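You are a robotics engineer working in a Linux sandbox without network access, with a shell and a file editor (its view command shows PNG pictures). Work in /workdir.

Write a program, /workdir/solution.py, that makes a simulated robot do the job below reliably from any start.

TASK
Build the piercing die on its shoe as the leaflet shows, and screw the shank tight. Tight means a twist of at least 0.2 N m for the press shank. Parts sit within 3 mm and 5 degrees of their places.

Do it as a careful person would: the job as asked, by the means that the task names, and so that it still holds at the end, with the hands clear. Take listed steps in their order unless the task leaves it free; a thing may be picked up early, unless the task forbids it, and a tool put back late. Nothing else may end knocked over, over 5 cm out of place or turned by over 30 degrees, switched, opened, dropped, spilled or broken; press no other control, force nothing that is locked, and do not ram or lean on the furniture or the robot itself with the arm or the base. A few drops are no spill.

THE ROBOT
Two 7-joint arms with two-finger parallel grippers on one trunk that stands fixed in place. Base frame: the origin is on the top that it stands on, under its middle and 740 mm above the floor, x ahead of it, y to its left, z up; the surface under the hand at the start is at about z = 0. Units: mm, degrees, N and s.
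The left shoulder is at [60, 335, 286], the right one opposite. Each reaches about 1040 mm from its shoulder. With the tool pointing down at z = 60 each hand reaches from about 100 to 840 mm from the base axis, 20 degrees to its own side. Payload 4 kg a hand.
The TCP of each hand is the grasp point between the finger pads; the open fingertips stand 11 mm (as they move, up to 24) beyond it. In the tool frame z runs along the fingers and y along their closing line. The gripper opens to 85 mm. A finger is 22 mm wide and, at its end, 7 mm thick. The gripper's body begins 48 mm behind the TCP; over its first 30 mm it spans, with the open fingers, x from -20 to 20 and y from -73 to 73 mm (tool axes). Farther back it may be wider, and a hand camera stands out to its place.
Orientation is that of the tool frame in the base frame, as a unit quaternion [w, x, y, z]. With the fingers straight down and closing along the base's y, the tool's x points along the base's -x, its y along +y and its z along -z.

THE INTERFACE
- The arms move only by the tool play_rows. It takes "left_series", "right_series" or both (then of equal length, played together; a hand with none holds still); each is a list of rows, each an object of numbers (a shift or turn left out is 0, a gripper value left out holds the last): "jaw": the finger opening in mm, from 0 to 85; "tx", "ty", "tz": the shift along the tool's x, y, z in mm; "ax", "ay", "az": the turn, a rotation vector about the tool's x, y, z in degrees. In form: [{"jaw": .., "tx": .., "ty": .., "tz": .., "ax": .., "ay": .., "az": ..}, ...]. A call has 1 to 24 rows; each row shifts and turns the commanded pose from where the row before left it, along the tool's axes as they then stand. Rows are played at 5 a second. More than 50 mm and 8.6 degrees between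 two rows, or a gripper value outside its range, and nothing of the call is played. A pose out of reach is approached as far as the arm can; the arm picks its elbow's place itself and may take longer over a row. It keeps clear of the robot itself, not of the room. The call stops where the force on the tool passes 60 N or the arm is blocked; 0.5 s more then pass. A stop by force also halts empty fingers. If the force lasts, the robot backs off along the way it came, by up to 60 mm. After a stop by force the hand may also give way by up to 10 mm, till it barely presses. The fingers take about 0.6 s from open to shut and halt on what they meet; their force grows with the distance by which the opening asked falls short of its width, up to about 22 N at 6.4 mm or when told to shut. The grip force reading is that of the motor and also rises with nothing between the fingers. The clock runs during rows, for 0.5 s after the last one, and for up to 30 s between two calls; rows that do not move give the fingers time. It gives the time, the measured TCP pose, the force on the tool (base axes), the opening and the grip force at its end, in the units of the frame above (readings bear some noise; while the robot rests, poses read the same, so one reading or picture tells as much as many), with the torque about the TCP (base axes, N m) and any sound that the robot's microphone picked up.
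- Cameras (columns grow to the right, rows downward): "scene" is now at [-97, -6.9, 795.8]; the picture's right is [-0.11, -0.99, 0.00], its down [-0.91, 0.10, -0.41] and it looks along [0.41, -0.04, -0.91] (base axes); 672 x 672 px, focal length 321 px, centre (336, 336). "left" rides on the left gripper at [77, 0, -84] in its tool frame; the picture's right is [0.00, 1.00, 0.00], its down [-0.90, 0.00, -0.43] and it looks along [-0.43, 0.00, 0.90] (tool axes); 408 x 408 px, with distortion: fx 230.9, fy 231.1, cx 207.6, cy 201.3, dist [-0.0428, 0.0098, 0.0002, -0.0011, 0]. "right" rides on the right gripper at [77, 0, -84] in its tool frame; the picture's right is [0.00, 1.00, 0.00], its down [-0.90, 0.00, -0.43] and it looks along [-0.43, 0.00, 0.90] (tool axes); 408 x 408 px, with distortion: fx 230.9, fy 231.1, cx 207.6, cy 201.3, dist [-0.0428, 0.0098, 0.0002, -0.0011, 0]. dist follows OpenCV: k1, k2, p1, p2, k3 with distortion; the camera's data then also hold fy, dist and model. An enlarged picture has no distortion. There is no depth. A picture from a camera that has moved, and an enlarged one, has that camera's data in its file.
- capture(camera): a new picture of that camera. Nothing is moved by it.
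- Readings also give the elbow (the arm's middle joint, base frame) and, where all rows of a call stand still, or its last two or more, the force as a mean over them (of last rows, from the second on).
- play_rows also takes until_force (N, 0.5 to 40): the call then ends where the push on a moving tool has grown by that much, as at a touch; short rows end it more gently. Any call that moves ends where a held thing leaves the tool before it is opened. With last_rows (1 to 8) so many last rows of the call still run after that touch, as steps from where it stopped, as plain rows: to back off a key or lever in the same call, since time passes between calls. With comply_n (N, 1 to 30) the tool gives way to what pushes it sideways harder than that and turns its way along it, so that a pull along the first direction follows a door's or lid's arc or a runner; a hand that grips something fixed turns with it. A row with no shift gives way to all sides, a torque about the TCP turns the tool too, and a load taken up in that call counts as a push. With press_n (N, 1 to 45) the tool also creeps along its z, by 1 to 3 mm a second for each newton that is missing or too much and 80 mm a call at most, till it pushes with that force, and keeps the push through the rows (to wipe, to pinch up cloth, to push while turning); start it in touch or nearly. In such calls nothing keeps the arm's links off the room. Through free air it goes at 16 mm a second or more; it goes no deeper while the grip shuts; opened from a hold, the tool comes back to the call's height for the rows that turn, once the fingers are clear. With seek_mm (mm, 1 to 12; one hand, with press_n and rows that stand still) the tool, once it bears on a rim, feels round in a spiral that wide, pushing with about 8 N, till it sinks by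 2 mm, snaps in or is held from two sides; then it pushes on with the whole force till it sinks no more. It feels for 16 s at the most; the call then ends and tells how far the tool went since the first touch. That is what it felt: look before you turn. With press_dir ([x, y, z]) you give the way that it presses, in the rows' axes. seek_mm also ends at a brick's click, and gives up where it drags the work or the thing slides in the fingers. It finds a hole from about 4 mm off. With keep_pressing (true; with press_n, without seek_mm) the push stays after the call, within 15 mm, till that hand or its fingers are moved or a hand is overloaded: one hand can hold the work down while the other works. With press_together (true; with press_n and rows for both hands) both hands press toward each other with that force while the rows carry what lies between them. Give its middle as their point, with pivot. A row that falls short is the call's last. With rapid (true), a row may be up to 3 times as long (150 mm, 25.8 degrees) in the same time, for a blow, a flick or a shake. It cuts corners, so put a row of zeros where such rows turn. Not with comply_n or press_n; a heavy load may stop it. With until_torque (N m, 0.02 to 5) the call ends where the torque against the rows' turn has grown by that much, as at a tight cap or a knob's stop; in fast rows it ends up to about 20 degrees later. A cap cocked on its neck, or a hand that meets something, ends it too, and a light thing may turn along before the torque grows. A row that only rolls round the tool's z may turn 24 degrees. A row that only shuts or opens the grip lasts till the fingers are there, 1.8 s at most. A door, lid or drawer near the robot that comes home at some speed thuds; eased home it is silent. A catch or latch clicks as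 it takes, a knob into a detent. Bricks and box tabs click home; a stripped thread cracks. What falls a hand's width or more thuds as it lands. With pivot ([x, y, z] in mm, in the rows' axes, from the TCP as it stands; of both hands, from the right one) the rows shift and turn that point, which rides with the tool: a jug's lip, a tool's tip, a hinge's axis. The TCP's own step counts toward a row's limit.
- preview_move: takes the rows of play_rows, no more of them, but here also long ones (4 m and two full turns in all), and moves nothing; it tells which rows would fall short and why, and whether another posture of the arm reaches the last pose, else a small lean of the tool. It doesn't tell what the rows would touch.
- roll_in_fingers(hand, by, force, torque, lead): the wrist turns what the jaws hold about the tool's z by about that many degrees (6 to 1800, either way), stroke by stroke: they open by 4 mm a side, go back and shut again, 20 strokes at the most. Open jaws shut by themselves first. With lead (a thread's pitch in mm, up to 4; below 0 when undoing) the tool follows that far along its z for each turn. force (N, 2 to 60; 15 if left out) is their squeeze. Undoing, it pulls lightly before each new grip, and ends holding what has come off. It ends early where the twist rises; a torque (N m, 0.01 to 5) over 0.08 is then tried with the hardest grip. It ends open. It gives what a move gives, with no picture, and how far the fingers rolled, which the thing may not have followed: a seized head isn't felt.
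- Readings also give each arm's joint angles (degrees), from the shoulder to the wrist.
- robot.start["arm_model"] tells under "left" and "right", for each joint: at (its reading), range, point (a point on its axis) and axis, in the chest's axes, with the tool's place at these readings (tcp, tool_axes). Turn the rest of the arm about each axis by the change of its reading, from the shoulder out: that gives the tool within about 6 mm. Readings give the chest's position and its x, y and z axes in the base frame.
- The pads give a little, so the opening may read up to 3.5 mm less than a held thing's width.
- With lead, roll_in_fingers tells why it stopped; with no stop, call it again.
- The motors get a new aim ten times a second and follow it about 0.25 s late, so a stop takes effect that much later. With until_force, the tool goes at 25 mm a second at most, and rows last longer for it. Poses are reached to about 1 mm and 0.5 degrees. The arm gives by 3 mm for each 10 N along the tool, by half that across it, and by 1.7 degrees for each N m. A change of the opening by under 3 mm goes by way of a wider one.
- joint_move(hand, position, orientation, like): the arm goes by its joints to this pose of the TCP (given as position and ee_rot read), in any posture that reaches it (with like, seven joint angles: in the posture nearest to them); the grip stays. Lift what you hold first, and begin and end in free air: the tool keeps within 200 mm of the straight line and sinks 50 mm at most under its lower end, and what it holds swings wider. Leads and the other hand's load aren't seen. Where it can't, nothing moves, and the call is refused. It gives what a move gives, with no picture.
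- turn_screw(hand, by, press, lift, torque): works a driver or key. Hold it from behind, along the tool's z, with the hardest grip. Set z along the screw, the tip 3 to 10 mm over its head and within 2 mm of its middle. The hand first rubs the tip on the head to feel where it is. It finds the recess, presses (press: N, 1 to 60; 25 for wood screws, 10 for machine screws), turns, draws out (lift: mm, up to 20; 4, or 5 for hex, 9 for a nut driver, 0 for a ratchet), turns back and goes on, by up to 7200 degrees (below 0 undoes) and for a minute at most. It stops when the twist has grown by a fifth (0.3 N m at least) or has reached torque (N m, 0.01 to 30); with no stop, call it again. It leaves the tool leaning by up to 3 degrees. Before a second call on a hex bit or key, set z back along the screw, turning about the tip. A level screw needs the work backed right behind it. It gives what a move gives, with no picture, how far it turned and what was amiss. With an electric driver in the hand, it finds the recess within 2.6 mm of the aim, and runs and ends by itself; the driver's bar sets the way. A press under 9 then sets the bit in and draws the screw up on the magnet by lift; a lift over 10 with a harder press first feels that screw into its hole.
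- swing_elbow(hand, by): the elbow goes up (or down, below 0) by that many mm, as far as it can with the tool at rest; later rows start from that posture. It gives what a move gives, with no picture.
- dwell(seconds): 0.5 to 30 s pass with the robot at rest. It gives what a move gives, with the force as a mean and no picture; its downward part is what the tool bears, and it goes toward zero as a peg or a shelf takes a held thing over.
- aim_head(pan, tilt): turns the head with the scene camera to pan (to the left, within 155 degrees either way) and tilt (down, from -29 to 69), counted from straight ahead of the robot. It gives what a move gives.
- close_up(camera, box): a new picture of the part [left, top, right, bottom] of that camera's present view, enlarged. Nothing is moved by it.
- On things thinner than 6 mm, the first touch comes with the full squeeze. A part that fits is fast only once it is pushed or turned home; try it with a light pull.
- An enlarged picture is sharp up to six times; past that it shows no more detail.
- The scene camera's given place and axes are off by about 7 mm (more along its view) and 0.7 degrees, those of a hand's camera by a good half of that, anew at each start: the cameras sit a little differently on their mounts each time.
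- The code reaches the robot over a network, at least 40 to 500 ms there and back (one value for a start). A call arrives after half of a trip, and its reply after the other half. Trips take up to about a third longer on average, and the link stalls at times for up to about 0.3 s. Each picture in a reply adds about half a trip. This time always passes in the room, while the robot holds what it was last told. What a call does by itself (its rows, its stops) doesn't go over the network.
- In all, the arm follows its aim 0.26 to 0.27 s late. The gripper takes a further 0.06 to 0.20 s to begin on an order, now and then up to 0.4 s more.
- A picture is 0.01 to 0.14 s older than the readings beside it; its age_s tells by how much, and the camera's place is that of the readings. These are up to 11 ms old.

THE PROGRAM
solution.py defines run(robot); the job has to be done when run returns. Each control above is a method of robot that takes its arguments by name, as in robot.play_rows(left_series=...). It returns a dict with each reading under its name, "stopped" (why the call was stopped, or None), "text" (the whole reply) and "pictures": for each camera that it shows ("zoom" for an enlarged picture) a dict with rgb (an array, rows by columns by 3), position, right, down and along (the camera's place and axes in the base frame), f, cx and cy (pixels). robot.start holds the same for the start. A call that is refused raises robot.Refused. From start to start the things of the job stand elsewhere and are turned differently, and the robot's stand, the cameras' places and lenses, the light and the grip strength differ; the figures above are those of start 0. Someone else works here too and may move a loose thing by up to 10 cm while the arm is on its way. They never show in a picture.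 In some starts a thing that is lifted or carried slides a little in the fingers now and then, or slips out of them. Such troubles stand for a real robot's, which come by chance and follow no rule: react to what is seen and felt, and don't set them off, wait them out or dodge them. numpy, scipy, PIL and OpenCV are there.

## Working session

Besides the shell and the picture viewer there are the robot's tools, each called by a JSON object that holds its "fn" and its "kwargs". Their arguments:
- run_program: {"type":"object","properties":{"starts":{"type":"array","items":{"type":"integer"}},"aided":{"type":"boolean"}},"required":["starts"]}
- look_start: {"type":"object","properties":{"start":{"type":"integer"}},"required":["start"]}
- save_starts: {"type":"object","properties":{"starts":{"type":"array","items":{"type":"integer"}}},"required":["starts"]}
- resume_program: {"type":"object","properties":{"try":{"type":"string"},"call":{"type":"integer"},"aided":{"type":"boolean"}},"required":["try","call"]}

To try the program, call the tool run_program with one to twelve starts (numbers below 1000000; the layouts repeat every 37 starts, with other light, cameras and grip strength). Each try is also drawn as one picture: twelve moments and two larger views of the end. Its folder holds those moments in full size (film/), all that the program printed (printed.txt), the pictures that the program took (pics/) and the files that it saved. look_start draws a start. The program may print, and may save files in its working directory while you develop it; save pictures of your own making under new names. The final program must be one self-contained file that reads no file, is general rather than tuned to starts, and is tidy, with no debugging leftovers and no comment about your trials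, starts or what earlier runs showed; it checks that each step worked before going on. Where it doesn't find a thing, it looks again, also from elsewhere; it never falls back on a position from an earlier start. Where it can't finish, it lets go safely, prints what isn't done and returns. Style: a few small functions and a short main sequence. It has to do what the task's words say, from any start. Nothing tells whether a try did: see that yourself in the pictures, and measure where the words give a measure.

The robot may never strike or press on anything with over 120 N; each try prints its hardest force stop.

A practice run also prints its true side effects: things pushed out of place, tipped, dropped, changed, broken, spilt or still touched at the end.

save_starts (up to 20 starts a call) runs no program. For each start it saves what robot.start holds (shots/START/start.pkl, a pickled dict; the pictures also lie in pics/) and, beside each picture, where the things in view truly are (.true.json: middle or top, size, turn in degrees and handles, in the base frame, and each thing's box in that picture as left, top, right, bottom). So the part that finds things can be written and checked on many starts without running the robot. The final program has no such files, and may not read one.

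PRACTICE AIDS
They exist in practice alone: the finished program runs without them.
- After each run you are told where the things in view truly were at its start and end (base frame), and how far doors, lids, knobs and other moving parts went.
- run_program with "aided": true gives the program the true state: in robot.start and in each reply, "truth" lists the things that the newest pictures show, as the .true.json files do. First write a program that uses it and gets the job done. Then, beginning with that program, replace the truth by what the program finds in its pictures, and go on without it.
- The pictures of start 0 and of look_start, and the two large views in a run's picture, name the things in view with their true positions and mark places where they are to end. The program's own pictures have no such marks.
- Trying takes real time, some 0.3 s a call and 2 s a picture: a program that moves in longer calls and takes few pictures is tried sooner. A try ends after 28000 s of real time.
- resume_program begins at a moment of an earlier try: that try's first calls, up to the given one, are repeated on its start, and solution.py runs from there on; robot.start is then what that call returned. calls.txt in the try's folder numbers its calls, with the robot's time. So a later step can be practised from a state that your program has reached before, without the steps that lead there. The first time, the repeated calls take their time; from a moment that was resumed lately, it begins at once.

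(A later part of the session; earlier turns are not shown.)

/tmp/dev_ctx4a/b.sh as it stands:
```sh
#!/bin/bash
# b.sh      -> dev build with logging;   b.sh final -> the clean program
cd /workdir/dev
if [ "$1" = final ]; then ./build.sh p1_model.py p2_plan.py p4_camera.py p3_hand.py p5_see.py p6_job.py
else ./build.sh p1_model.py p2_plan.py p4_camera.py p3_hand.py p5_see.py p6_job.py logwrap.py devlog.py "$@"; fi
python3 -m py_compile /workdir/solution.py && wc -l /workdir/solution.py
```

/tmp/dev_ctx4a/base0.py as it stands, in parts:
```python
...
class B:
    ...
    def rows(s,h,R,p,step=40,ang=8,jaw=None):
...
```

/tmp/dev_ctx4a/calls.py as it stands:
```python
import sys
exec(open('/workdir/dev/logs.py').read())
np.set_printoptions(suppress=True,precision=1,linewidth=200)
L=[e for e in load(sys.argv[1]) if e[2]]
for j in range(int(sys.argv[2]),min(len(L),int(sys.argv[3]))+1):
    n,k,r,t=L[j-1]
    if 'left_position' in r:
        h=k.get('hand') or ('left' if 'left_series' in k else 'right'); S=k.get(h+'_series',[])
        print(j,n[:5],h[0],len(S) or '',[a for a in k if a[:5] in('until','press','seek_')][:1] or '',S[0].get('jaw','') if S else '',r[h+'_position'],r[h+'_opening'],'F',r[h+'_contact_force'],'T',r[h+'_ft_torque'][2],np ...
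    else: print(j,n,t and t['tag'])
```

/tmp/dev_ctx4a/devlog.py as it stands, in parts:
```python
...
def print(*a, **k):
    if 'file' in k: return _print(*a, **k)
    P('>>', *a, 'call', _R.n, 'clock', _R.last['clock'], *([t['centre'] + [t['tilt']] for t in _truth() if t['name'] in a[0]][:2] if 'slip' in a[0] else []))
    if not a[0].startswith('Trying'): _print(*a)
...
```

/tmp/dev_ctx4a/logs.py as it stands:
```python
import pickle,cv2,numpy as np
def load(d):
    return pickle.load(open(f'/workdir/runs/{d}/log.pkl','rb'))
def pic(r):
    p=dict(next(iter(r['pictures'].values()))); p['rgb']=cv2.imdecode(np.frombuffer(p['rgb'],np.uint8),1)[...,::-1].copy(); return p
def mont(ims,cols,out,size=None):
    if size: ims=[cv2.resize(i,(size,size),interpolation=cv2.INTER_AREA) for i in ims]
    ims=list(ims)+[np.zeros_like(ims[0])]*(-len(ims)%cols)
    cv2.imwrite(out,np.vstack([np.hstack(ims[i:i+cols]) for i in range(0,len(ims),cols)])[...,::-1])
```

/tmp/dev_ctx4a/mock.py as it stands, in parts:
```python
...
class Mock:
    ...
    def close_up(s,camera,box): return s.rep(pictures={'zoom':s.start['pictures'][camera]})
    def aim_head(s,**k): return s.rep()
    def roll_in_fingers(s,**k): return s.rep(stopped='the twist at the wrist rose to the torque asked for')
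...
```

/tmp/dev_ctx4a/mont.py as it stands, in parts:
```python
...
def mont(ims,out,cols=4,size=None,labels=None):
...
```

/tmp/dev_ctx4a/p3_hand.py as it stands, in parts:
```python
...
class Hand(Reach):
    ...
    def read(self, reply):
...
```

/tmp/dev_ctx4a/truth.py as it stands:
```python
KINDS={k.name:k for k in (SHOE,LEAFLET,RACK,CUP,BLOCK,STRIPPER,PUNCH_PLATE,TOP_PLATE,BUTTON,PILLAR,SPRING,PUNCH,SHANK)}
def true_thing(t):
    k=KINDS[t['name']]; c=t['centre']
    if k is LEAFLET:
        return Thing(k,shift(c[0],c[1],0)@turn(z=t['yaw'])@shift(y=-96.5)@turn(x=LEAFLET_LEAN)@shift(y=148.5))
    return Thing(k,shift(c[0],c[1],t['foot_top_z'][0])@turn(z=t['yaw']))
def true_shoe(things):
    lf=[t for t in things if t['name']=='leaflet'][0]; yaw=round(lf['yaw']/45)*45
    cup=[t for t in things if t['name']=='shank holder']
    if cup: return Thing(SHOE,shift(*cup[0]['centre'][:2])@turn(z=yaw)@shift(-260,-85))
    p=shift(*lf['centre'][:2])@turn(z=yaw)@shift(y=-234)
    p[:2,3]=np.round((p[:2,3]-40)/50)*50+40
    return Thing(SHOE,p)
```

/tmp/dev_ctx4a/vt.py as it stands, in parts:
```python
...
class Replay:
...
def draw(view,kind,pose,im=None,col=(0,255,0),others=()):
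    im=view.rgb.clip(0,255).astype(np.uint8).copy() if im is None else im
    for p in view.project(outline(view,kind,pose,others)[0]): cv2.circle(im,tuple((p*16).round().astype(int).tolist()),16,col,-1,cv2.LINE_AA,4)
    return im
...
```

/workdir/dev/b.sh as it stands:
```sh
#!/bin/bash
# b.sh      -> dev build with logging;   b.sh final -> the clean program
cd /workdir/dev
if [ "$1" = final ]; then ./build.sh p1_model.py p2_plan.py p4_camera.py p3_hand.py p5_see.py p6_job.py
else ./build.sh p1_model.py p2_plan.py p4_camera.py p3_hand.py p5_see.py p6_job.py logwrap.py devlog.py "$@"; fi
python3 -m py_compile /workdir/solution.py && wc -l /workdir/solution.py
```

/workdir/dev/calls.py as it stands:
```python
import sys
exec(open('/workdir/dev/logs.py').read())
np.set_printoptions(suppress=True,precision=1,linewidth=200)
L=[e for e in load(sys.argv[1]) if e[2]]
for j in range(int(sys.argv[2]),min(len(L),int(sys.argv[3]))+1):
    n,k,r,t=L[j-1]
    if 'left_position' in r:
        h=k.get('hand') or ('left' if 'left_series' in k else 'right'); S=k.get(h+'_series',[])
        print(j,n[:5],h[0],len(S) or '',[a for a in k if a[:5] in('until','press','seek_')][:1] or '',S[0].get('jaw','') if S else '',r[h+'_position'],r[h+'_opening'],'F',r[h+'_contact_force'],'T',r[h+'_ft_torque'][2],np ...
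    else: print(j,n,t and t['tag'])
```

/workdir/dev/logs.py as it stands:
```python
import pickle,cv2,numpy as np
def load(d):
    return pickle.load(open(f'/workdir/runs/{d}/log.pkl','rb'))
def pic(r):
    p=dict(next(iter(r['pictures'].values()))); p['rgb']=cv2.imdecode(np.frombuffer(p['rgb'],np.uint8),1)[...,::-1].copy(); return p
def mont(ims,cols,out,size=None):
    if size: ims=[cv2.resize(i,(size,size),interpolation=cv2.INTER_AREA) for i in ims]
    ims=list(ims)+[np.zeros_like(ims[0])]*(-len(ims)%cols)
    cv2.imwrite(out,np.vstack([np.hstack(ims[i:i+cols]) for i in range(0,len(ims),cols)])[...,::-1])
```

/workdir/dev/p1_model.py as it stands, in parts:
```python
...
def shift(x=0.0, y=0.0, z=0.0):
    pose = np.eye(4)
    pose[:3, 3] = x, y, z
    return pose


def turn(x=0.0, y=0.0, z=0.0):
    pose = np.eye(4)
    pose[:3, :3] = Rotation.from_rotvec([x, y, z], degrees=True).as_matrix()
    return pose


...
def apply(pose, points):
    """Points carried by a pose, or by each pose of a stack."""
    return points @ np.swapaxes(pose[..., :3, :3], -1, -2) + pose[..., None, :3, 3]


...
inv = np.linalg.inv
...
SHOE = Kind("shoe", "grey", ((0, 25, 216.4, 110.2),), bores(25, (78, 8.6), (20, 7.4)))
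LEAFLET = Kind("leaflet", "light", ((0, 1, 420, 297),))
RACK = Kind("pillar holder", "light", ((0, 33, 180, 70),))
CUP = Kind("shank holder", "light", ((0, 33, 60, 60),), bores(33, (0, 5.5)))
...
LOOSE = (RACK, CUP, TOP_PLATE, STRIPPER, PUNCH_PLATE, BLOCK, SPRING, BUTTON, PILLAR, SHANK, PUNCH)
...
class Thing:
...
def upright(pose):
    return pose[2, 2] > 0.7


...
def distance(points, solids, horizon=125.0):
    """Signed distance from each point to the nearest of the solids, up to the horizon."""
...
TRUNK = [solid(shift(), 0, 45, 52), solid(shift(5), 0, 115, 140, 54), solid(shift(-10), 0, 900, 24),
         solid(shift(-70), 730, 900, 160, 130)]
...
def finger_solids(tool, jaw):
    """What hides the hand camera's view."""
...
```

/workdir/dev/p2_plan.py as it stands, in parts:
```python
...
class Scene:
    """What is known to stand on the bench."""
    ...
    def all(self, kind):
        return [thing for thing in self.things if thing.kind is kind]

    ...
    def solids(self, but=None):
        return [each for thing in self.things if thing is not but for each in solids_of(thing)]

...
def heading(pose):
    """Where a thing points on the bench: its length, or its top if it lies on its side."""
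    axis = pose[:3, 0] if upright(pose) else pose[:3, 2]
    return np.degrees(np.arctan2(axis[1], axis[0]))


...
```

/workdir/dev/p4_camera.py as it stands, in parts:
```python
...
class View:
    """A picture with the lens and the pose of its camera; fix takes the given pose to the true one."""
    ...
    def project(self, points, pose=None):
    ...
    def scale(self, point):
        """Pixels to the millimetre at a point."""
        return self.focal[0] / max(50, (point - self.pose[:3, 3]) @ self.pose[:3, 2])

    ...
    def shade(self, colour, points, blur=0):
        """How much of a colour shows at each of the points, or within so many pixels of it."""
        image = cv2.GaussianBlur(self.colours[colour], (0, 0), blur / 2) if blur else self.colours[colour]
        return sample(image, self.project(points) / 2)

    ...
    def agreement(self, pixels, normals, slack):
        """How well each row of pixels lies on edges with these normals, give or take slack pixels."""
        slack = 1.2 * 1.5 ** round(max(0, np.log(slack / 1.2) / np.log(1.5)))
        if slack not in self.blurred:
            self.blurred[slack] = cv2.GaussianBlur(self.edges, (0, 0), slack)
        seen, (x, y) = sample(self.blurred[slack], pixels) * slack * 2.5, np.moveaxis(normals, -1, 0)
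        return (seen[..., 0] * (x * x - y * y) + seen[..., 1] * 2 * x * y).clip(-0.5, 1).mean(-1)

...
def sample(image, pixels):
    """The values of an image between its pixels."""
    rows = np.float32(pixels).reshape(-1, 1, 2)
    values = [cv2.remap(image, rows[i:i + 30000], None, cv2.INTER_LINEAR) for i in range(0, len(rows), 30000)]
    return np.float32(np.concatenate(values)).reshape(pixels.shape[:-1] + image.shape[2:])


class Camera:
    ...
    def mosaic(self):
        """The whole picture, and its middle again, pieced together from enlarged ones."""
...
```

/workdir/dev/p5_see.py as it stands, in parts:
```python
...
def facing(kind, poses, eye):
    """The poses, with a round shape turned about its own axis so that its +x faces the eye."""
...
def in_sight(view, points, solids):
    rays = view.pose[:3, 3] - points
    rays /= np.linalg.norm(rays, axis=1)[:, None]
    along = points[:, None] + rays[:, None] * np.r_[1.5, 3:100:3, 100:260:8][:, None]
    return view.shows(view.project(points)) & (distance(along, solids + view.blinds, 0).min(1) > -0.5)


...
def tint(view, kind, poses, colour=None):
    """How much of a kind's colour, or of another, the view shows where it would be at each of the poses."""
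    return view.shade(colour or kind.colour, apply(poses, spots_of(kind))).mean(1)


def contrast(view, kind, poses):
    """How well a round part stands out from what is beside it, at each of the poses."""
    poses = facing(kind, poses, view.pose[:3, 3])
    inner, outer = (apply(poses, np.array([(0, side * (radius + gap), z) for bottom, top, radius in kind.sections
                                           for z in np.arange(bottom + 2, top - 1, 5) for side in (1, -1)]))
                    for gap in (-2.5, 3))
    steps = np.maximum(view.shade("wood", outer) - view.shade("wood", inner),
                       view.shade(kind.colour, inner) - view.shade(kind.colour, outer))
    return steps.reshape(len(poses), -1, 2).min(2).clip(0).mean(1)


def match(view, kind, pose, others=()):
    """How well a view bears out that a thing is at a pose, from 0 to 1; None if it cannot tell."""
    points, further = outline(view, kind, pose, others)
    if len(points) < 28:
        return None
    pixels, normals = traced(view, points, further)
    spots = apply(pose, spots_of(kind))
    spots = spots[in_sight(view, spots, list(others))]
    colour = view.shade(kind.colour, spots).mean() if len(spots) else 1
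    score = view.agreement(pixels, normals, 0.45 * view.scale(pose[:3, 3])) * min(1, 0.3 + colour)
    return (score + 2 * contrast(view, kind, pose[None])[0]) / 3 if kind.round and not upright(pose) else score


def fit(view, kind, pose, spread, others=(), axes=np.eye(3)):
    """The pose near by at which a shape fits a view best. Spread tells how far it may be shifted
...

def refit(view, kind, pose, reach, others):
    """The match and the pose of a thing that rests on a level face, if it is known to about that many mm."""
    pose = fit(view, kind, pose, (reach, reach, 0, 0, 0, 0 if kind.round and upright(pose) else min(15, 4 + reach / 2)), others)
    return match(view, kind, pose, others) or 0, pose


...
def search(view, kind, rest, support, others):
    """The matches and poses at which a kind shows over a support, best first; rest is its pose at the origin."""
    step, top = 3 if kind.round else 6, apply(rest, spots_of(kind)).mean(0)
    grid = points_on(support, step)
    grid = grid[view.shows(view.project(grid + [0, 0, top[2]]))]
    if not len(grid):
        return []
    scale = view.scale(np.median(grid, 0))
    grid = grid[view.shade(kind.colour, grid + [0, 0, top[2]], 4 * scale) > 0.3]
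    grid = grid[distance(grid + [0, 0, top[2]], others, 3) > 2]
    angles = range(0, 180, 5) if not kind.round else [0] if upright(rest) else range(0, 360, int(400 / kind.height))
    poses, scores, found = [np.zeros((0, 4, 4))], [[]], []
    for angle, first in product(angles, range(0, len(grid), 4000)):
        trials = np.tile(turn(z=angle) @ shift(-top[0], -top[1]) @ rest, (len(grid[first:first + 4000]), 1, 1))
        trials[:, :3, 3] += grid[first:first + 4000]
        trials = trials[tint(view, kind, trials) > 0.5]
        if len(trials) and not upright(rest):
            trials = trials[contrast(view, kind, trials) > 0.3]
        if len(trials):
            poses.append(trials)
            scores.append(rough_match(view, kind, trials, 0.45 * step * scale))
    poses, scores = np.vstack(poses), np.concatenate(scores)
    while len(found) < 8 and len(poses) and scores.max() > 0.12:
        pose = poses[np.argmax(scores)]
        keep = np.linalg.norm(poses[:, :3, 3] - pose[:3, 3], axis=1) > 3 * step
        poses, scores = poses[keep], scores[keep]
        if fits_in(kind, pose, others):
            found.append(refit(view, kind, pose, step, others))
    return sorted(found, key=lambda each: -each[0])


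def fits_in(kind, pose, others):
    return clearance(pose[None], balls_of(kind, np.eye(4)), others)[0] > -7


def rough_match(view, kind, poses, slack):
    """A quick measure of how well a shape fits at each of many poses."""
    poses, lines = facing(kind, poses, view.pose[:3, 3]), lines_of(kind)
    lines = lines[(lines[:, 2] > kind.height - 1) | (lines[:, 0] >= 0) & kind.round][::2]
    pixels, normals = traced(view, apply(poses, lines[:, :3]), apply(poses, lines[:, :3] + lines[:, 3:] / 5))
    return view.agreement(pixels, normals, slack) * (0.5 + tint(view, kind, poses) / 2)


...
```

```bash
cd /workdir; export OMP_NUM_THREADS=1; sed -i 's/    def aim_head(s,\*\*k): return s.rep()/    def aim_head(s,**k): return s.rep()\n    def dwell(s,**k): return s.rep()/' dev/mock.py; timeout 300 python3 dev/mock.py 0 500
```

```text
 0. 0.] call 260
   held m 0 moved [-0.  0.  0.] tilt 0.0 err [-0. -0.  0.] 0 call 264
DROP punch plate [ 119. -150.    0.] 110 [([119.00000000000001, -150.0, 118.00000000000006], 0)]
   locate 12 top plate m 0 err [0. 0. 0.] call 273
   locate 8 top plate m 0 err [0. 0. 0.] call 276
   locate 4 top plate m 0 err [0. 0. 0.] call 279
   held m 0 moved [ 0.  0. -0.] tilt 0.0 err [ 0.  0. -0.] 0 call 283
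DROP top plate [ 285. -321.    0.] 160 [([284.99999999999994, -321.0, 167.99999999999997], 0)]
```

{"fn": "run_program", "kwargs": {"starts": [37,41,43,45,49,56], "aided": true}}

```text
start 37: the program ran to its end; ended at 457 s after 344 calls; force stops 0; side effects: pd cover was dropped, not set down; pd plate was dropped, not set down; pd shank was dropped, not set down; pd block was dropped, not set down; pd stripper was dropped, not set down; pd pillar0 was dropped, not set down; picture: runs/016_start37/film.png
truly, at the start (base frame, mm): guide pillar middle [412.0, 313.0, 74.0], turned -72.0 degrees; die button middle [304.0, 107.0, 8.0], turned -121.0 degrees; die spring middle [330.0, 161.0, 25.0], turned -26.0 degrees; round punch middle [488.0, -128.0, 29.0], turned 9.0 degrees; guide pillar middle [426.0, 270.0, 74.0], turned -72.0 degrees; die button middle [116.0, 76.0, 8.0], turned -37.0 degrees; die spring middle [157.0, -34.0, 25.0], turned -67.0 degrees; round punch middle [241.0, 49.0, 29.0], turned -157.0 degrees; die block middle [284.0, 267.0, 8.0], turned 177.0 degrees; stripper bridge middle [272.0, -38.0, 7.0], turned -91.0 degrees; punch plate middle [119.0, -150.0, 8.0], turned -140.0 degrees; top plate middle [285.0, -321.0, 8.0], turned -106.0 degrees; press shank middle [458.0, -369.0, 34.0], turned -85.0 degrees; shank holder middle [475.0, -300.0, 17.0], turned -90.0 degrees; pillar holder middle [430.0, 256.0, 17.0], turned -72.0 degrees; leaflet middle [624.0, -40.0, 133.0], turned -90.0 degrees
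truly, at the end (base frame, mm): guide pillar middle [412.0, 313.0, 74.0], turned -86.0 degrees; die button middle [304.0, 107.0, 8.0], turned -116.0 degrees; die spring middle [330.0, 161.0, 25.0], turned -11.0 degrees; round punch middle [462.0, -140.0, 20.0], turned 2.0 degrees; guide pillar middle [426.0, 270.0, 74.0], turned -86.0 degrees; die button middle [117.0, 83.0, 8.0], turned -17.0 degrees; die spring middle [153.0, -38.0, 13.0], turned -39.0 degrees; round punch middle [262.0, 63.0, 7.0], turned -93.0 degrees; die block middle [282.0, 276.0, 8.0], turned -180.0 degrees; stripper bridge middle [276.0, -38.0, 7.0], turned -91.0 degrees; punch plate middle [118.0, -151.0, 8.0], turned -139.0 degrees; top plate middle [288.0, -323.0, 8.0], turned -106.0 degrees; press shank middle [458.0, -370.0, 34.0], turned -75.0 degrees; pillar holder middle [430.0, 256.0, 17.0], turned -72.0 degrees; leaflet middle [624.0, -40.0, 133.0], turned -90.0 degrees; shank holder middle [475.0, -300.0, 17.0], turned -90.0 degrees

start 41: the program ran to its end; ended at 446 s after 323 calls; force stops 0; side effects: pd stripper was dropped, not set down; pd pillar0 was dropped, not set down; pd block was dropped, not set down; pd plate was dropped, not set down; pd spring1 was dropped, not set down; pd shank was dropped, not set down; picture: runs/016_start41/film.png
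truly, at the start (base frame, mm): guide pillar middle [223.0, 150.0, 74.0], turned -7.0 degrees; die button middle [372.0, -1.0, 8.0], turned -89.0 degrees; die spring middle [425.0, 172.0, 25.0], turned 151.0 degrees; round punch middle [406.0, 45.0, 29.0], turned -11.0 degrees; guide pillar middle [267.0, 144.0, 74.0], turned -7.0 degrees; die button middle [323.0, -9.0, 8.0], turned -49.0 degrees; die spring middle [790.0, -18.0, 25.0], turned -74.0 degrees; round punch middle [193.0, -20.0, 29.0], turned -74.0 degrees; die block middle [256.0, 259.0, 8.0], turned 35.0 degrees; stripper bridge middle [438.0, -239.0, 7.0], turned 21.0 degrees; punch plate middle [813.0, -204.0, 8.0], turned -123.0 degrees; top plate middle [901.0, 92.0, 8.0], turned -3.0 degrees; press shank middle [563.0, -38.0, 34.0], turned -25.0 degrees; leaflet middle [586.0, 321.0, 133.0], turned 2.0 degrees; pillar holder middle [282.0, 142.0, 17.0], turned -7.0 degrees
truly, at the end (base frame, mm): guide pillar middle [223.0, 150.0, 74.0], turned -3.0 degrees; die button middle [394.0, 39.0, 8.0], turned 26.0 degrees; die spring middle [425.0, 173.0, 25.0], turned 169.0 degrees; round punch middle [407.0, 47.0, 29.0], turned 25.0 degrees; guide pillar middle [268.0, 144.0, 74.0], turned -4.0 degrees; die button middle [331.0, -6.0, 8.0], turned -37.0 degrees; die spring middle [794.0, 23.0, 13.0], turned -10.0 degrees; round punch middle [192.0, -21.0, 29.0], turned -65.0 degrees; die block middle [249.0, 270.0, 8.0], turned 34.0 degrees; stripper bridge middle [438.0, -240.0, 7.0], turned 21.0 degrees; punch plate middle [814.0, -204.0, 8.0], turned -126.0 degrees; top plate middle [901.0, 92.0, 8.0], turned -3.0 degrees; press shank middle [563.0, -39.0, 34.0], turned -32.0 degrees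; shank holder middle [850.0, 175.0, 17.0], turned 0.0 degrees; leaflet middle [586.0, 321.0, 133.0], turned 2.0 degrees

start 43: the program ran to its end; ended at 389 s after 275 calls; force stops 0; side effects: pd shank was dropped, not set down; pd block was dropped, not set down; pd spring0 was dropped, not set down; picture: runs/016_start43/film.png
truly, at the start (base frame, mm): guide pillar middle [296.0, 174.0, 74.0], turned -1.0 degrees; die button middle [751.0, 163.0, 8.0], turned -164.0 degrees; die spring middle [631.0, 183.0, 25.0], turned 117.0 degrees; round punch middle [287.0, -29.0, 29.0], turned -37.0 degrees; guide pillar middle [341.0, 173.0, 74.0], turned -1.0 degrees; die button middle [562.0, 171.0, 8.0], turned -64.0 degrees; die spring middle [492.0, -4.0, 25.0], turned -105.0 degrees; round punch middle [299.0, 250.0, 29.0], turned -155.0 degrees; die block middle [617.0, -54.0, 8.0], turned -179.0 degrees; stripper bridge middle [190.0, -37.0, 7.0], turned 12.0 degrees; punch plate middle [864.0, -185.0, 8.0], turned -18.0 degrees; top plate middle [975.0, 14.0, 8.0], turned -111.0 degrees; press shank middle [724.0, 51.0, 34.0], turned -64.0 degrees; leaflet middle [590.0, 323.0, 133.0], turned 0.0 degrees; pillar holder middle [356.0, 173.0, 17.0], turned -1.0 degrees
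truly, at the end (base frame, mm): guide pillar middle [296.0, 174.0, 74.0], turned -1.0 degrees; die button middle [749.0, 162.0, 8.0], turned -161.0 degrees; die spring middle [630.0, 183.0, 25.0], turned 126.0 degrees; round punch middle [317.0, -55.0, 7.0], turned 33.0 degrees; guide pillar middle [341.0, 173.0, 74.0], turned -1.0 degrees; die button middle [564.0, 171.0, 8.0], turned -74.0 degrees; die spring middle [493.0, -4.0, 25.0], turned -101.0 degrees; round punch middle [299.0, 250.0, 29.0], turned -155.0 degrees; die block middle [616.0, -57.0, 8.0], turned -179.0 degrees; stripper bridge middle [191.0, -37.0, 7.0], turned 11.0 degrees; punch plate middle [862.0, -194.0, 8.0], turned -17.0 degrees; top plate middle [975.0, 14.0, 8.0], turned -111.0 degrees; press shank middle [725.0, 14.0, 14.0], turned -71.0 degrees; shank holder middle [850.0, 175.0, 17.0], turned 0.0 degrees; leaflet middle [590.0, 323.0, 133.0], turned 0.0 degrees; pillar holder middle [356.0, 173.0, 17.0], turned -1.0 degrees

start 45: the program ran to its end; ended at 519 s after 348 calls; force stops 0; side effects: pd spring0 was dropped, not set down; pd pillar0 was dropped, not set down; pd shank was dropped, not set down; pd cover was dropped, not set down; pd plate was dropped, not set down; pd block was dropped, not set down; picture: runs/016_start45/film.png
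truly, at the start (base frame, mm): guide pillar middle [262.0, 172.0, 74.0], turned -8.0 degrees; die button middle [418.0, 38.0, 8.0], turned -180.0 degrees; die spring middle [627.0, -135.0, 25.0], turned 171.0 degrees; round punch middle [217.0, 289.0, 29.0], turned 161.0 degrees; guide pillar middle [307.0, 166.0, 74.0], turned -8.0 degrees; die button middle [522.0, 173.0, 8.0], turned 139.0 degrees; die spring middle [686.0, -189.0, 25.0], turned -102.0 degrees; round punch middle [211.0, 85.0, 29.0], turned -52.0 degrees; die block middle [200.0, -104.0, 8.0], turned -53.0 degrees; stripper bridge middle [410.0, -97.0, 7.0], turned -117.0 degrees; punch plate middle [758.0, -39.0, 8.0], turned 162.0 degrees; top plate middle [907.0, 74.0, 8.0], turned 1.0 degrees; press shank middle [716.0, 176.0, 34.0], turned 57.0 degrees; leaflet middle [590.0, 324.0, 133.0], turned 0.0 degrees; pillar holder middle [322.0, 164.0, 17.0], turned -8.0 degrees
truly, at the end (base frame, mm): guide pillar middle [356.0, -121.0, 11.0], turned -44.0 degrees; die button middle [415.0, 38.0, 8.0], turned -180.0 degrees; die spring middle [604.0, -129.0, 13.0], turned -169.0 degrees; round punch middle [216.0, 292.0, 29.0], turned 161.0 degrees; guide pillar middle [254.0, 79.0, 11.0], turned 76.0 degrees; die button middle [513.0, 174.0, 10.0], turned 89.0 degrees; die spring middle [685.0, -189.0, 25.0], turned -117.0 degrees; round punch middle [200.0, 52.0, 7.0], turned -26.0 degrees; die block middle [200.0, -105.0, 8.0], turned -53.0 degrees; stripper bridge middle [411.0, -97.0, 7.0], turned -117.0 degrees; punch plate middle [757.0, -38.0, 8.0], turned 162.0 degrees; top plate middle [909.0, 73.0, 8.0], turned 3.0 degrees; press shank middle [715.0, 175.0, 34.0], turned 67.0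 degrees; pillar holder middle [322.0, 164.0, 17.0], turned -8.0 degrees

start 49: the program ran to its end; ended at 392 s after 289 calls; force stops 0; side effects: pd spring0 was dropped, not set down; pd shank was dropped, not set down; pd cover was dropped, not set down; picture: runs/016_start49/film.png
truly, at the start (base frame, mm): guide pillar middle [908.0, -181.0, 74.0], turned -175.0 degrees; die button middle [661.0, 93.0, 8.0], turned -82.0 degrees; die spring middle [602.0, 16.0, 25.0], turned -111.0 degrees; round punch middle [659.0, -30.0, 29.0], turned 9.0 degrees; guide pillar middle [863.0, -185.0, 74.0], turned -175.0 degrees; die button middle [556.0, 129.0, 8.0], turned 8.0 degrees; die spring middle [555.0, 228.0, 25.0], turned -121.0 degrees; round punch middle [705.0, -92.0, 29.0], turned -5.0 degrees; die block middle [882.0, 46.0, 8.0], turned -58.0 degrees; stripper bridge middle [615.0, -180.0, 7.0], turned 171.0 degrees; punch plate middle [194.0, 144.0, 8.0], turned 158.0 degrees; top plate middle [278.0, 0.0, 8.0], turned -19.0 degrees; press shank middle [447.0, 74.0, 34.0], turned -131.0 degrees; leaflet middle [510.0, -324.0, 133.0], turned 180.0 degrees; shank holder middle [250.0, -175.0, 17.0], turned 180.0 degrees
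truly, at the end (base frame, mm): guide pillar middle [908.0, -181.0, 74.0], turned -175.0 degrees; die button middle [655.0, 69.0, 10.0], turned -14.0 degrees; die spring middle [602.0, 17.0, 25.0], turned -108.0 degrees; round punch middle [659.0, -31.0, 29.0], turned 14.0 degrees; guide pillar middle [863.0, -185.0, 74.0], turned -175.0 degrees; die button middle [558.0, 128.0, 8.0], turned 27.0 degrees; die spring middle [555.0, 229.0, 25.0], turned -135.0 degrees; round punch middle [706.0, -128.0, 7.0], turned -1.0 degrees; die block middle [882.0, 46.0, 8.0], turned -58.0 degrees; stripper bridge middle [610.0, -179.0, 7.0], turned 171.0 degrees; punch plate middle [197.0, 155.0, 8.0], turned 155.0 degrees; top plate middle [280.0, 0.0, 8.0], turned -19.0 degrees; press shank middle [448.0, 71.0, 34.0], turned -141.0 degrees; pillar holder middle [848.0, -186.0, 17.0], turned -175.0 degrees; leaflet middle [510.0, -324.0, 133.0], turned 180.0 degrees

start 56: the program ran to its end; ended at 509 s after 341 calls; force stops 0; side effects: pd shank was dropped, not set down; pd pillar1 was dropped, not set down; pd block was dropped, not set down; pd spring1 was dropped, not set down; pd cover was dropped, not set down; pd plate was dropped, not set down; picture: runs/016_start56/film.png
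truly, at the start (base frame, mm): guide pillar middle [432.0, 252.0, 74.0], turned -88.0 degrees; die button middle [254.0, -242.0, 8.0], turned 107.0 degrees; die spring middle [181.0, -173.0, 25.0], turned 14.0 degrees; round punch middle [276.0, 28.0, 29.0], turned 75.0 degrees; guide pillar middle [433.0, 207.0, 74.0], turned -88.0 degrees; die button middle [586.0, 192.0, 8.0], turned 50.0 degrees; die spring middle [295.0, -176.0, 25.0], turned -97.0 degrees; round punch middle [599.0, 243.0, 29.0], turned -66.0 degrees; die block middle [128.0, 42.0, 8.0], turned -172.0 degrees; stripper bridge middle [340.0, 140.0, 7.0], turned -110.0 degrees; punch plate middle [213.0, -391.0, 8.0], turned 85.0 degrees; top plate middle [323.0, -396.0, 8.0], turned -94.0 degrees; press shank middle [416.0, -411.0, 34.0], turned -115.0 degrees; shank holder middle [475.0, -350.0, 17.0], turned -90.0 degrees; pillar holder middle [434.0, 192.0, 17.0], turned -88.0 degrees; leaflet middle [597.0, -90.0, 133.0], turned -88.0 degrees
truly, at the end (base frame, mm): guide pillar middle [432.0, 252.0, 74.0], turned -129.0 degrees; die button middle [256.0, -242.0, 8.0], turned 115.0 degrees; die spring middle [181.0, -173.0, 25.0], turned -1.0 degrees; round punch middle [277.0, 27.0, 29.0], turned 90.0 degrees; guide pillar middle [433.0, 207.0, 74.0], turned -108.0 degrees; die button middle [584.0, 195.0, 8.0], turned 66.0 degrees; die spring middle [293.0, -175.0, 25.0], turned -85.0 degrees; round punch middle [601.0, 243.0, 29.0], turned -63.0 degrees; die block middle [130.0, 36.0, 8.0], turned -161.0 degrees; stripper bridge middle [340.0, 140.0, 7.0], turned -110.0 degrees; punch plate middle [214.0, -391.0, 8.0], turned 85.0 degrees; top plate middle [316.0, -393.0, 8.0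], turned -94.0 degrees; press shank middle [416.0, -411.0, 34.0], turned -125.0 degrees
```

```bash
cd /workdir; export OMP_NUM_THREADS=1; grep -h "ready\|skip\|Trace\|stop\|locate" runs/016_*/out.txt | cut -c1-170; cat > /tmp/d12.py <<'E'
exec(open('/workdir/dev/vt.py').read())
ims=[]
for s in (37,41,43,45,49,56):
    L=[e for e in load(f'016_start{s}') if e[2]]
    N=[e for e in L if e[3] and e[3]['tag']=='near' and e[0]=='close_up']
    for e in N[1::2]:
        t=e[3]['true']; print(s,t['name'],t['centre'],t['tilt'],t['yaw']); ims.append(pic(e[2])['rgb'])
mont(ims,5,'/tmp/m.png',250)
E
python3 /tmp/d12.py
```

```text
ready shoe [389.8 -40.3] yaw 90.0 [ -4.7  -6.8 -10.    0.2  -0.3   0.7] [-2.1 -3.6  3.4 -0.2 -0.3 -0. ] [-5.9  1.1  1.3  0.2  0.4  0. ] clock 73.8
   locate 12 press shank m 0.55 err [-0.4 -0.2  0. ] call 98
ready shoe [589.9  89.5] yaw -0.1 [-1.2 -6.8 -2.5 -0.  -0.3 -0.8] [-1.8  2.6 -2.   0.6  0.3 -0.5] [ 4.3 -3.1 -4.5 -0.1 -0.1  0.1] clock 77.5
   locate 4 guide pillar m 0.68 err [-1.9 -0.5  0. ] call 66
ready shoe [590.   89.3] yaw -0.0 [  5.2 -10.9  -9.3   0.1   0.   -0. ] [ 4.6 -1.5  8.9 -0.1  0.1  0.4] [ 4.   2.7 -5.4 -0.1  0.2 -0.1] clock 73.7
skip round punch the right hand was held up on its way
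ready shoe [590.   89.8] yaw -0.1 [ 3.2 -8.8 -6.9  0.   0.2 -0.3] [-3.3 -1.5  3.2 -0.4  0.2 -0.3] [-0.7 -0.6  7.  -0.2 -0.1 -0.1] clock 84.8
skip round punch the round punch is not where it was
skip stripper bridge the right hand was held up on its way
ready shoe [510.1 -90. ] yaw -0.1 [ -1.1 -10.5  -5.9  -0.5   0.1  -0.2] [-1.6 -1.7  5.   0.  -0.6  0.2] [-4.6  1.4 -1.  -0.4 -0.3  0.3] clock 73.3
   stop 166 play_rows stopped in row 6 (left hand): the held thing left the tool; the commanded pose is now the measured one
skip die button the die button slipped out of the fingers
   stop 249 play_rows stopped in row 6 (right hand): the held thing left the tool; the commanded pose is now the measured one
skip punch plate the punch plate slipped out of the fingers
ready shoe [390.2 -90. ] yaw 89.9 [-0.5 -4.5  0.1 -0.2 -0.5 -0.4] [-4.5  1.4 -7.9  0.1 -0.   0.4] [-0.2  0.2  9.4  0.4 -0.3 -0. ] clock 81.1
37 round punch [462.0, -140.0, 20.0] 54 2.0
37 die spring [153.0, -38.0, 13.0] 90 -39.0
37 round punch [262.0, 63.0, 7.0] 87 -93.0
41 die button [394.0, 39.0, 8.0] 180 26.0
41 die spring [794.0, 23.0, 13.0] 90 -10.0
43 round punch [317.0, -55.0, 7.0] 87 33.0
43 press shank [725.0, 14.0, 14.0] 92 -71.0
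45 guide pillar [356.0, -121.0, 11.0] 93 -44.0
45 die spring [604.0, -129.0, 13.0] 90 -169.0
45 guide pillar [254.0, 79.0, 11.0] 93 76.0
45 die button [513.0, 174.0, 10.0] 90 89.0
45 round punch [200.0, 52.0, 7.0] 87 -26.0
49 die button [655.0, 69.0, 10.0] 90 -14.0
49 round punch [706.0, -128.0, 7.0] 87 -1.0
```

View /tmp/m.png

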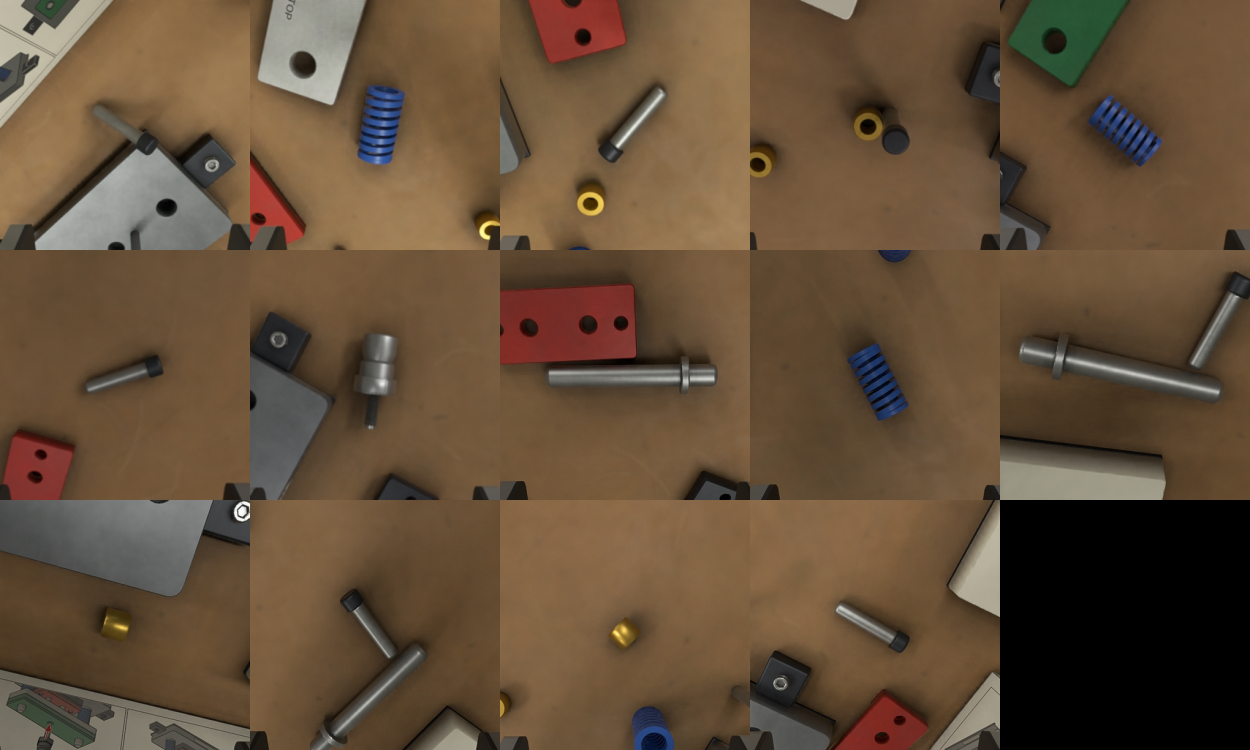

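```bash
cd /workdir; export OMP_NUM_THREADS=1; python3 - <<'E'
exec(open('/workdir/dev/vt.py').read())
L=[e for e in load('016_start43') if e[2]]
for j,(n,k,r,t) in enumerate(L):
    if r.get('stopped'): print(j+1,t['tag'],t.get('part'),r['stopped'])
E
grep -n "punch" runs/016_start43/out.txt | cut -c1-150; grep -c . runs/016_start43/calls.txt
```

```text
84 low round punch stopped in row 4 (right hand): the force on the tool changed by as much as was asked; the commanded pose now lies on the row's line, as far along as the tool got
2:FIND round punch call 45
6:skip round punch the right hand was held up on its way
8:DROP round punch [286.6 -29.7   0. ] 160 [([317.0, -55.0, 7.0], 87), ([299.0, 250.0, 29.0], 0)]
23:DROP punch plate [ 863.9 -185.     0. ] 110 [([862.0, -194.0, 8.0], 0)]
275
```

```bash
cd /workdir; export OMP_NUM_THREADS=1; python3 dev/calls.py 016_start43 76 87 j; python3 - <<'E'
exec(open('/workdir/dev/vt.py').read())
L=[e for e in load('016_start43') if e[2]]
print(L[83][2]['text']); t=L[83][3]; print(t['tool'],t['at'][:3,3],[(n,p[:3,3]) for n,p,s in t['things'] if np.linalg.norm(p[:2,3]-t['at'][:2,3])<200])
E
```

```text
76 close_up dropped
77 play_ r 1  33.0 [720.1, 49.8, 229.2] 32.8 F [0.5, 0.8, -0.1] T 0.01 [30 54 -1 38  1 68  0] 
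78 joint r    [297.6, 246.0, 224.9] 32.8 F [-0.6, 0.1, -0.3] T 0.03 [ 62  34  -2  78 -10  50  32] 
79 close_up hover
80 play_ r 1   [299.2, 244.9, 224.3] 32.8 F [-0.2, -0.1, 0.4] T 0.01 [ 61  34  -2  78 -10  50  32] 
81 play_ r 3   [297.0, 242.4, 109.0] 32.8 F [1.1, 0.1, -0.5] T 0.03 [ 60  42  -5  87 -11  33  35] 
82 close_up low
83 play_ r 1   [299.2, 244.9, 87.3] 32.8 F [-0.4, -0.4, -0.1] T 0.0 [ 60  44  -5  88 -11  31  35] 
84 play_ r 4 ['until_force']  [300.0, 247.4, 74.5] 32.8 F [0.5, 0.8, 0.1] T 0.02 [ 60  46  -5  87 -10  30  35] hand): the force on the tool changed by as much as was asked
85 play_ r 1  70.0 [299.0, 246.7, 74.6] 70.0 F [-0.4, 0.6, 0.4] T 0.04 [ 60  46  -6  88 -10  29  35] 
86 play_ r 3   [299.3, 246.0, 181.1] 70.0 F [0.4, 0.2, -0.7] T 0.0 [60 37 -4 82 -9 44 32] 
87 play_ r 1  33.0 [299.6, 246.1, 180.5] 32.9 F [0.5, -0.4, -0.5] T 0.0 [60 37 -4 82 -9 44 32] 
clock: 146.0
left_position: [238.1, 331.7, 550.3]
left_ee_rot: [0.001, 0.976, 0.001, 0.216]
left_contact_force: [-0.5, 0.5, -0.1]
left_ft_torque: [-0.02, -0.04, 0.0]
left_opening: 85.5
left_grasp_force: 0.2
left_joint angles: [0.0, -30.0, 0.6, 85.0, 0.0, 100.0, 0.5]
left_elbow: [-150.4, 339.1, 652.8]
right_position: [300.0, 247.4, 74.5]
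right_ee_rot: [-0.122, 0.697, 0.696, 0.122]
right_contact_force: [0.5, 0.8, 0.1]
right_ft_torque: [-0.01, 0.03, 0.02]
right_opening: 32.8
right_grasp_force: 0.1
right_joint angles: [59.7, 45.8, -5.4, 87.4, -10.4, 29.5, 35.4]
right_elbow: [215.7, -73.5, 579.7]
right joints allow a turn about the tool's z of: [250.0, -190.0]
chest position: [-0.0, 0.0, 285.8]
chest axes: [[1.0, 0.0, 0.0], [0.0, 1.0, 0.0], [0.0, 0.0, 1.0]]
head pan, tilt: [-0.1, 56.0]
stopped in row 4 (right hand): the force on the tool changed by as much as was asked; the commanded pose now lies on the row's line, as far along as the tool got
[[ -0.    1.   -0.  297. ]
 [  0.9   0.    0.3 242.4]
 [  0.3  -0.   -0.9 109. ]
 [  0.    0.    0.    1. ]] [298.4 249.    0. ] [('round punch', array([298.4, 249. ,   0. ]))]
```

```bash
cd /workdir/dev; python3 - <<'E'
def sub(f,a,b):
    s=open(f).read(); assert s.count(a)==1,(f,a,s.count(a)); open(f,'w').write(s.replace(a,b))
s=open('p5_see.py').read()
a=s.index('def contrast'); b=s.index('def match')
s=s[:a]+'''def contrast(view, kind, poses, gap, others=None):
    """How well a round part stands out at each of the poses, from a gap inside its sides to a gap outside."""
    poses = facing(kind, poses, view.pose[:3, 3])
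    sides = [(radius, z) for bottom, top, radius in kind.sections if top - bottom > 4
             for z in np.linspace(bottom + 2, top - 2, 3 + (top - bottom) // 20)]
    inner, outer = (apply(poses, np.array([(0, side * (radius + step), z) for radius, z in sides for side in (1, -1)]))
                    for step in (-gap, gap))
    steps = np.maximum(view.shade("wood", outer) - view.shade("wood", inner),
                       view.shade(kind.colour, inner) - view.shade(kind.colour, outer))
    seen = np.ones(len(sides)) if others is None else in_sight(view, outer[0], list(others)).reshape(-1, 2).all(1)
    return steps.reshape(len(poses), -1, 2).min(2).clip(0) @ seen / max(3, seen.sum())


'''+s[b:]
open('p5_see.py','w').write(s)
sub('p5_see.py','''    score = view.agreement(pixels, normals, 0.45 * view.scale(pose[:3, 3])) * min(1, 0.3 + colour)
    return (score + 2 * contrast(view, kind, pose[None])[0]) / 3 if kind.round and not upright(pose) else score
''','''    scale = view.scale(pose[:3, 3])
    shape = view.agreement(pixels, normals, 0.45 * scale) if upright(pose) else contrast(view, kind, pose[None], 1 + 1.5 / scale, others)[0]
    return shape * min(1, 0.3 + colour)
''')
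sub('p5_see.py','''def refit(view, kind, pose, reach, others):
    """The match and the pose of a thing that rests on a level face, if it is known to about that many mm."""
    pose = fit(view, kind, pose, (reach, reach, 0, 0, 0, 0 if kind.round and upright(pose) else min(15, 4 + reach / 2)), others)
''','''def fit_fallen(view, kind, pose, reach, others):
    """The pose near by at which a part that lies on its side stands out best."""
    dice = np.random.default_rng(0)
    for share in (1, 0.5, 0.25, 0.12):
        middle = shift(*(pose @ shift(z=kind.height / 2))[:3, 3])
        changes = dice.uniform(-share, share, (300, 3)) * (reach, reach, 100 * (reach + 2) / kind.height)
        trials = np.array([pose] + [middle @ shift(x, y) @ turn(z=angle) @ inv(middle) @ pose for x, y, angle in changes])
        pose = trials[np.argmax(contrast(view, kind, trials, 0.8 + share * reach / 4, others))]
    return pose


def refit(view, kind, pose, reach, others):
    """The match and the pose of a thing that rests on a level face, if it is known to about that many mm."""
    if upright(pose):
        pose = fit(view, kind, pose, (reach, reach, 0, 0, 0, 0 if kind.round else min(15, 4 + reach / 2)), others)
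    else:
        pose = fit_fallen(view, kind, pose, reach, others)
''')
sub('p5_see.py','''    grid = grid[distance(grid + [0, 0, top[2]], others, 3) > 2]
''','''    if not upright(rest):
        grid = grid[view.shade(kind.colour, grid + [0, 0, top[2]], 22 * scale) < 0.55]
    grid = grid[distance(grid + [0, 0, top[2]], others, 3) > 2]
''')
sub('p5_see.py','''        if len(trials) and not upright(rest):
            trials = trials[contrast(view, kind, trials) > 0.3]
        if len(trials):
            poses.append(trials)
            scores.append(rough_match(view, kind, trials, 0.45 * step * scale))
''','''        if len(trials):
            poses.append(trials)
            shape = rough_match(view, kind, trials, 0.45 * step * scale) if upright(rest) else contrast(view, kind, trials, 3)
            scores.append(shape * (0.5 + tint(view, kind, trials) / 2))
''')
sub('p5_see.py','''    return view.agreement(pixels, normals, slack) * (0.5 + tint(view, kind, poses) / 2)
''','''    return view.agreement(pixels, normals, slack)
''')
sub('p4_camera.py','''    values = [cv2.remap(image, rows[i:i + 30000], None, cv2.INTER_LINEAR) for i in range(0, len(rows), 30000)]
    return np.float32(np.concatenate(values)).reshape(pixels.shape[:-1] + image.shape[2:])
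''','''    values = [cv2.remap(image, rows[:, i:i + 30000], None, cv2.INTER_LINEAR) for i in range(0, rows.shape[1], 30000)]
    return np.float32(np.hstack(values) if values else []).reshape(pixels.shape[:-1] + image.shape[2:])
''')
sub('p4_camera.py',"reshape(-1, 1, 2)","reshape(1, -1, 2)")
E
cat > /tmp/d13.py <<'E'
exec(open('/workdir/dev/vt.py').read())
K={k.name:k for k in LOOSE+(SHOE,LEAFLET)}; ims=[]
def crop(v,c,kind,p):
    im=draw(v,kind,p) if p is not None else v.rgb; R=int(max(kind.height*.7,25)*v.scale(c)); x,y=v.project(c).astype(int)
    return cv2.resize(cv2.copyMakeBorder(im,R,R,R,R,0)[y:y+2*R,x:x+2*R],(200,200),interpolation=cv2.INTER_CUBIC)
for s in map(int,sys.argv[1:]):
    L=[e for e in load(f'016_start{s}') if e[2]]
    E=[e for e in L if e[3] and e[3]['tag']=='end' and e[2]['pictures']]; tag=E[0][3]; T=E[-1][2]['truth']
    c=Camera(Replay([pic(e[2]) for e in E[:7]]),'scene'); c.fix=tag['fix']; head=c.mosaic()[1]
    base=[Thing(K[n],p) for n,p,_ in tag['things'] if K[n] in(SHOE,LEAFLET,RACK,CUP)]+[true_thing(t) for t in T if t['tilt']<5 and K[t['name']].width]
    sc=Scene(); sc.things=base; sc.bench=tag['bench']
    N=[e for e in L if e[3] and e[3]['tag']=='near' and e[0]=='close_up']
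    for i in range(0,len(N),2):
        t=N[i][3]['true']; kind=K[t['name']]; cen=np.array(t['centre']); out=[]
        if t['tilt']>170: continue
        for v in [head]+[View(pic(e[2]),e[3]['fix'],finger_solids(e[3]['tool'],e[3]['jaw'])) for e in N[i:i+2]]:
            t0=time.time(); f=[(m,p) for m,p in search(v,kind,kind.on_its_side,sc.bench,sc.solids()+TRUNK) if fits_in(kind,p,sc.solids())]; dt=time.time()-t0
            cs=[(p@shift(z=kind.height/2))[:3,3] for m,p in f]; allc=[np.array(a['centre']) for a in T if a['name']==kind.name and a['tilt']>20]
            good=[(m,p,q) for (m,p),q in zip(f,cs) if np.linalg.norm(q-cen)<15]; bad=[m for (m,p),q in zip(f,cs) if min(np.linalg.norm(q-a) for a in allc)>=15]
            fl=[m for m,p,q in good if p[:3,2]@good[0][1][:3,2]<0]
            out.append(('%.2f %s h%.0f flip %.2f'%(good[0][0],(good[0][2]-cen)[:2],heading(good[0][1]),max(fl+[0])) if good else 'NONE')+' bad %.2f %.0fs'%(max(bad+[0]),dt))
            if len(out)!=2: ims.append(crop(v,cen,kind,good[0][1] if good else None))
        print(s,kind.name,'|',' | '.join(out),flush=True)
mont(ims,6,'/tmp/m.png',200)
E
cd ..; export OMP_NUM_THREADS=1; python3 /tmp/d13.py 37 41 43 45 49
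```

```text
37 round punch | NONE bad 0.58 2s | NONE bad 0.69 2s | NONE bad 0.53 1s
37 die spring | 1.00 [ 0.8 -0.4] h51 flip 0.99 bad 0.60 1s | 0.98 [-1.1  1.1] h-129 flip 0.97 bad 0.74 1s | 1.00 [1.3 0.1] h-129 flip 1.00 bad 0.60 1s
37 round punch | 0.96 [0.2 0.2] h35 flip 0.73 bad 0.58 2s | 0.94 [-0.4 -0.3] h35 flip 0.76 bad 0.53 1s | 0.99 [-0.9 -1. ] h35 flip 0.00 bad 0.34 1s
41 die spring | 0.92 [1.2 0.3] h80 flip 0.78 bad 0.40 2s | 0.92 [0.7 1.6] h-104 flip 0.85 bad 0.55 1s | 1.00 [-0.2  0.4] h80 flip 1.00 bad 0.59 1s
43 round punch | 0.98 [ 0.5 -2.2] h-40 flip 0.68 bad 0.52 3s | 0.96 [ 0.1 -1.3] h-41 flip 0.65 bad 0.59 2s | 1.00 [-0.5 -0.9] h-40 flip 0.47 bad 0.39 1s
43 press shank | 0.84 [4.5 0.9] h21 flip 0.00 bad 0.41 4s | 0.91 [-0.7 -0.7] h22 flip 0.00 bad 0.50 2s | 0.95 [-0.7 -0.4] h22 flip 0.00 bad 0.36 2s
45 guide pillar | 0.96 [ 0.3 -1.7] h62 flip 0.65 bad 0.00 13s | 0.97 [-0.7 -0.9] h62 flip 0.95 bad 0.57 3s | 0.98 [-0.2 -0.4] h62 flip 0.98 bad 0.63 2s
45 die spring | 0.99 [ 5.  -0.8] h-4 flip 0.99 bad 0.80 1s | 0.98 [0.5 0.9] h-2 flip 0.91 bad 0.57 1s | 0.95 [-0.1 -0.6] h178 flip 0.95 bad 0.60 1s
45 guide pillar | 0.92 [ 1.7 -0.4] h166 flip 0.69 bad 0.00 12s | 0.93 [ 0.5 -0.1] h167 flip 0.66 bad 0.66 3s | 0.90 [ 0.4 -0.3] h167 flip 0.76 bad 0.97 1s
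45 die button | 0.86 [ 0.  -0.4] h75 flip 0.85 bad 0.00 1s | 0.75 [ 0.5 -1. ] h178 flip 0.73 bad 0.00 1s | 0.93 [ 0.8 -0.8] h180 flip 0.87 bad 0.00 1s
45 round punch | 0.99 [-1.   1.1] h-114 flip 0.77 bad 0.49 2s | 0.97 [0.7 0.3] h-114 flip 0.75 bad 0.55 1s | 1.00 [0.5 0.1] h-115 flip 0.54 bad 0.31 1s
49 die button | 0.83 [0.4 1.1] h75 flip 0.82 bad 0.00 1s | 0.82 [-0.3 -1. ] h-104 flip 0.62 bad 0.00 1s | 0.98 [-0.2 -0.5] h76 flip 0.96 bad 0.00 1s
49 round punch | 0.98 [ 1.1 -0.5] h-90 flip 0.00 bad 0.26 2s | 0.98 [-0.1 -1.2] h-90 flip 0.00 bad 0.51 1s | 1.00 [-0.1 -1.1] h-91 flip 0.00 bad 0.49 1s
```

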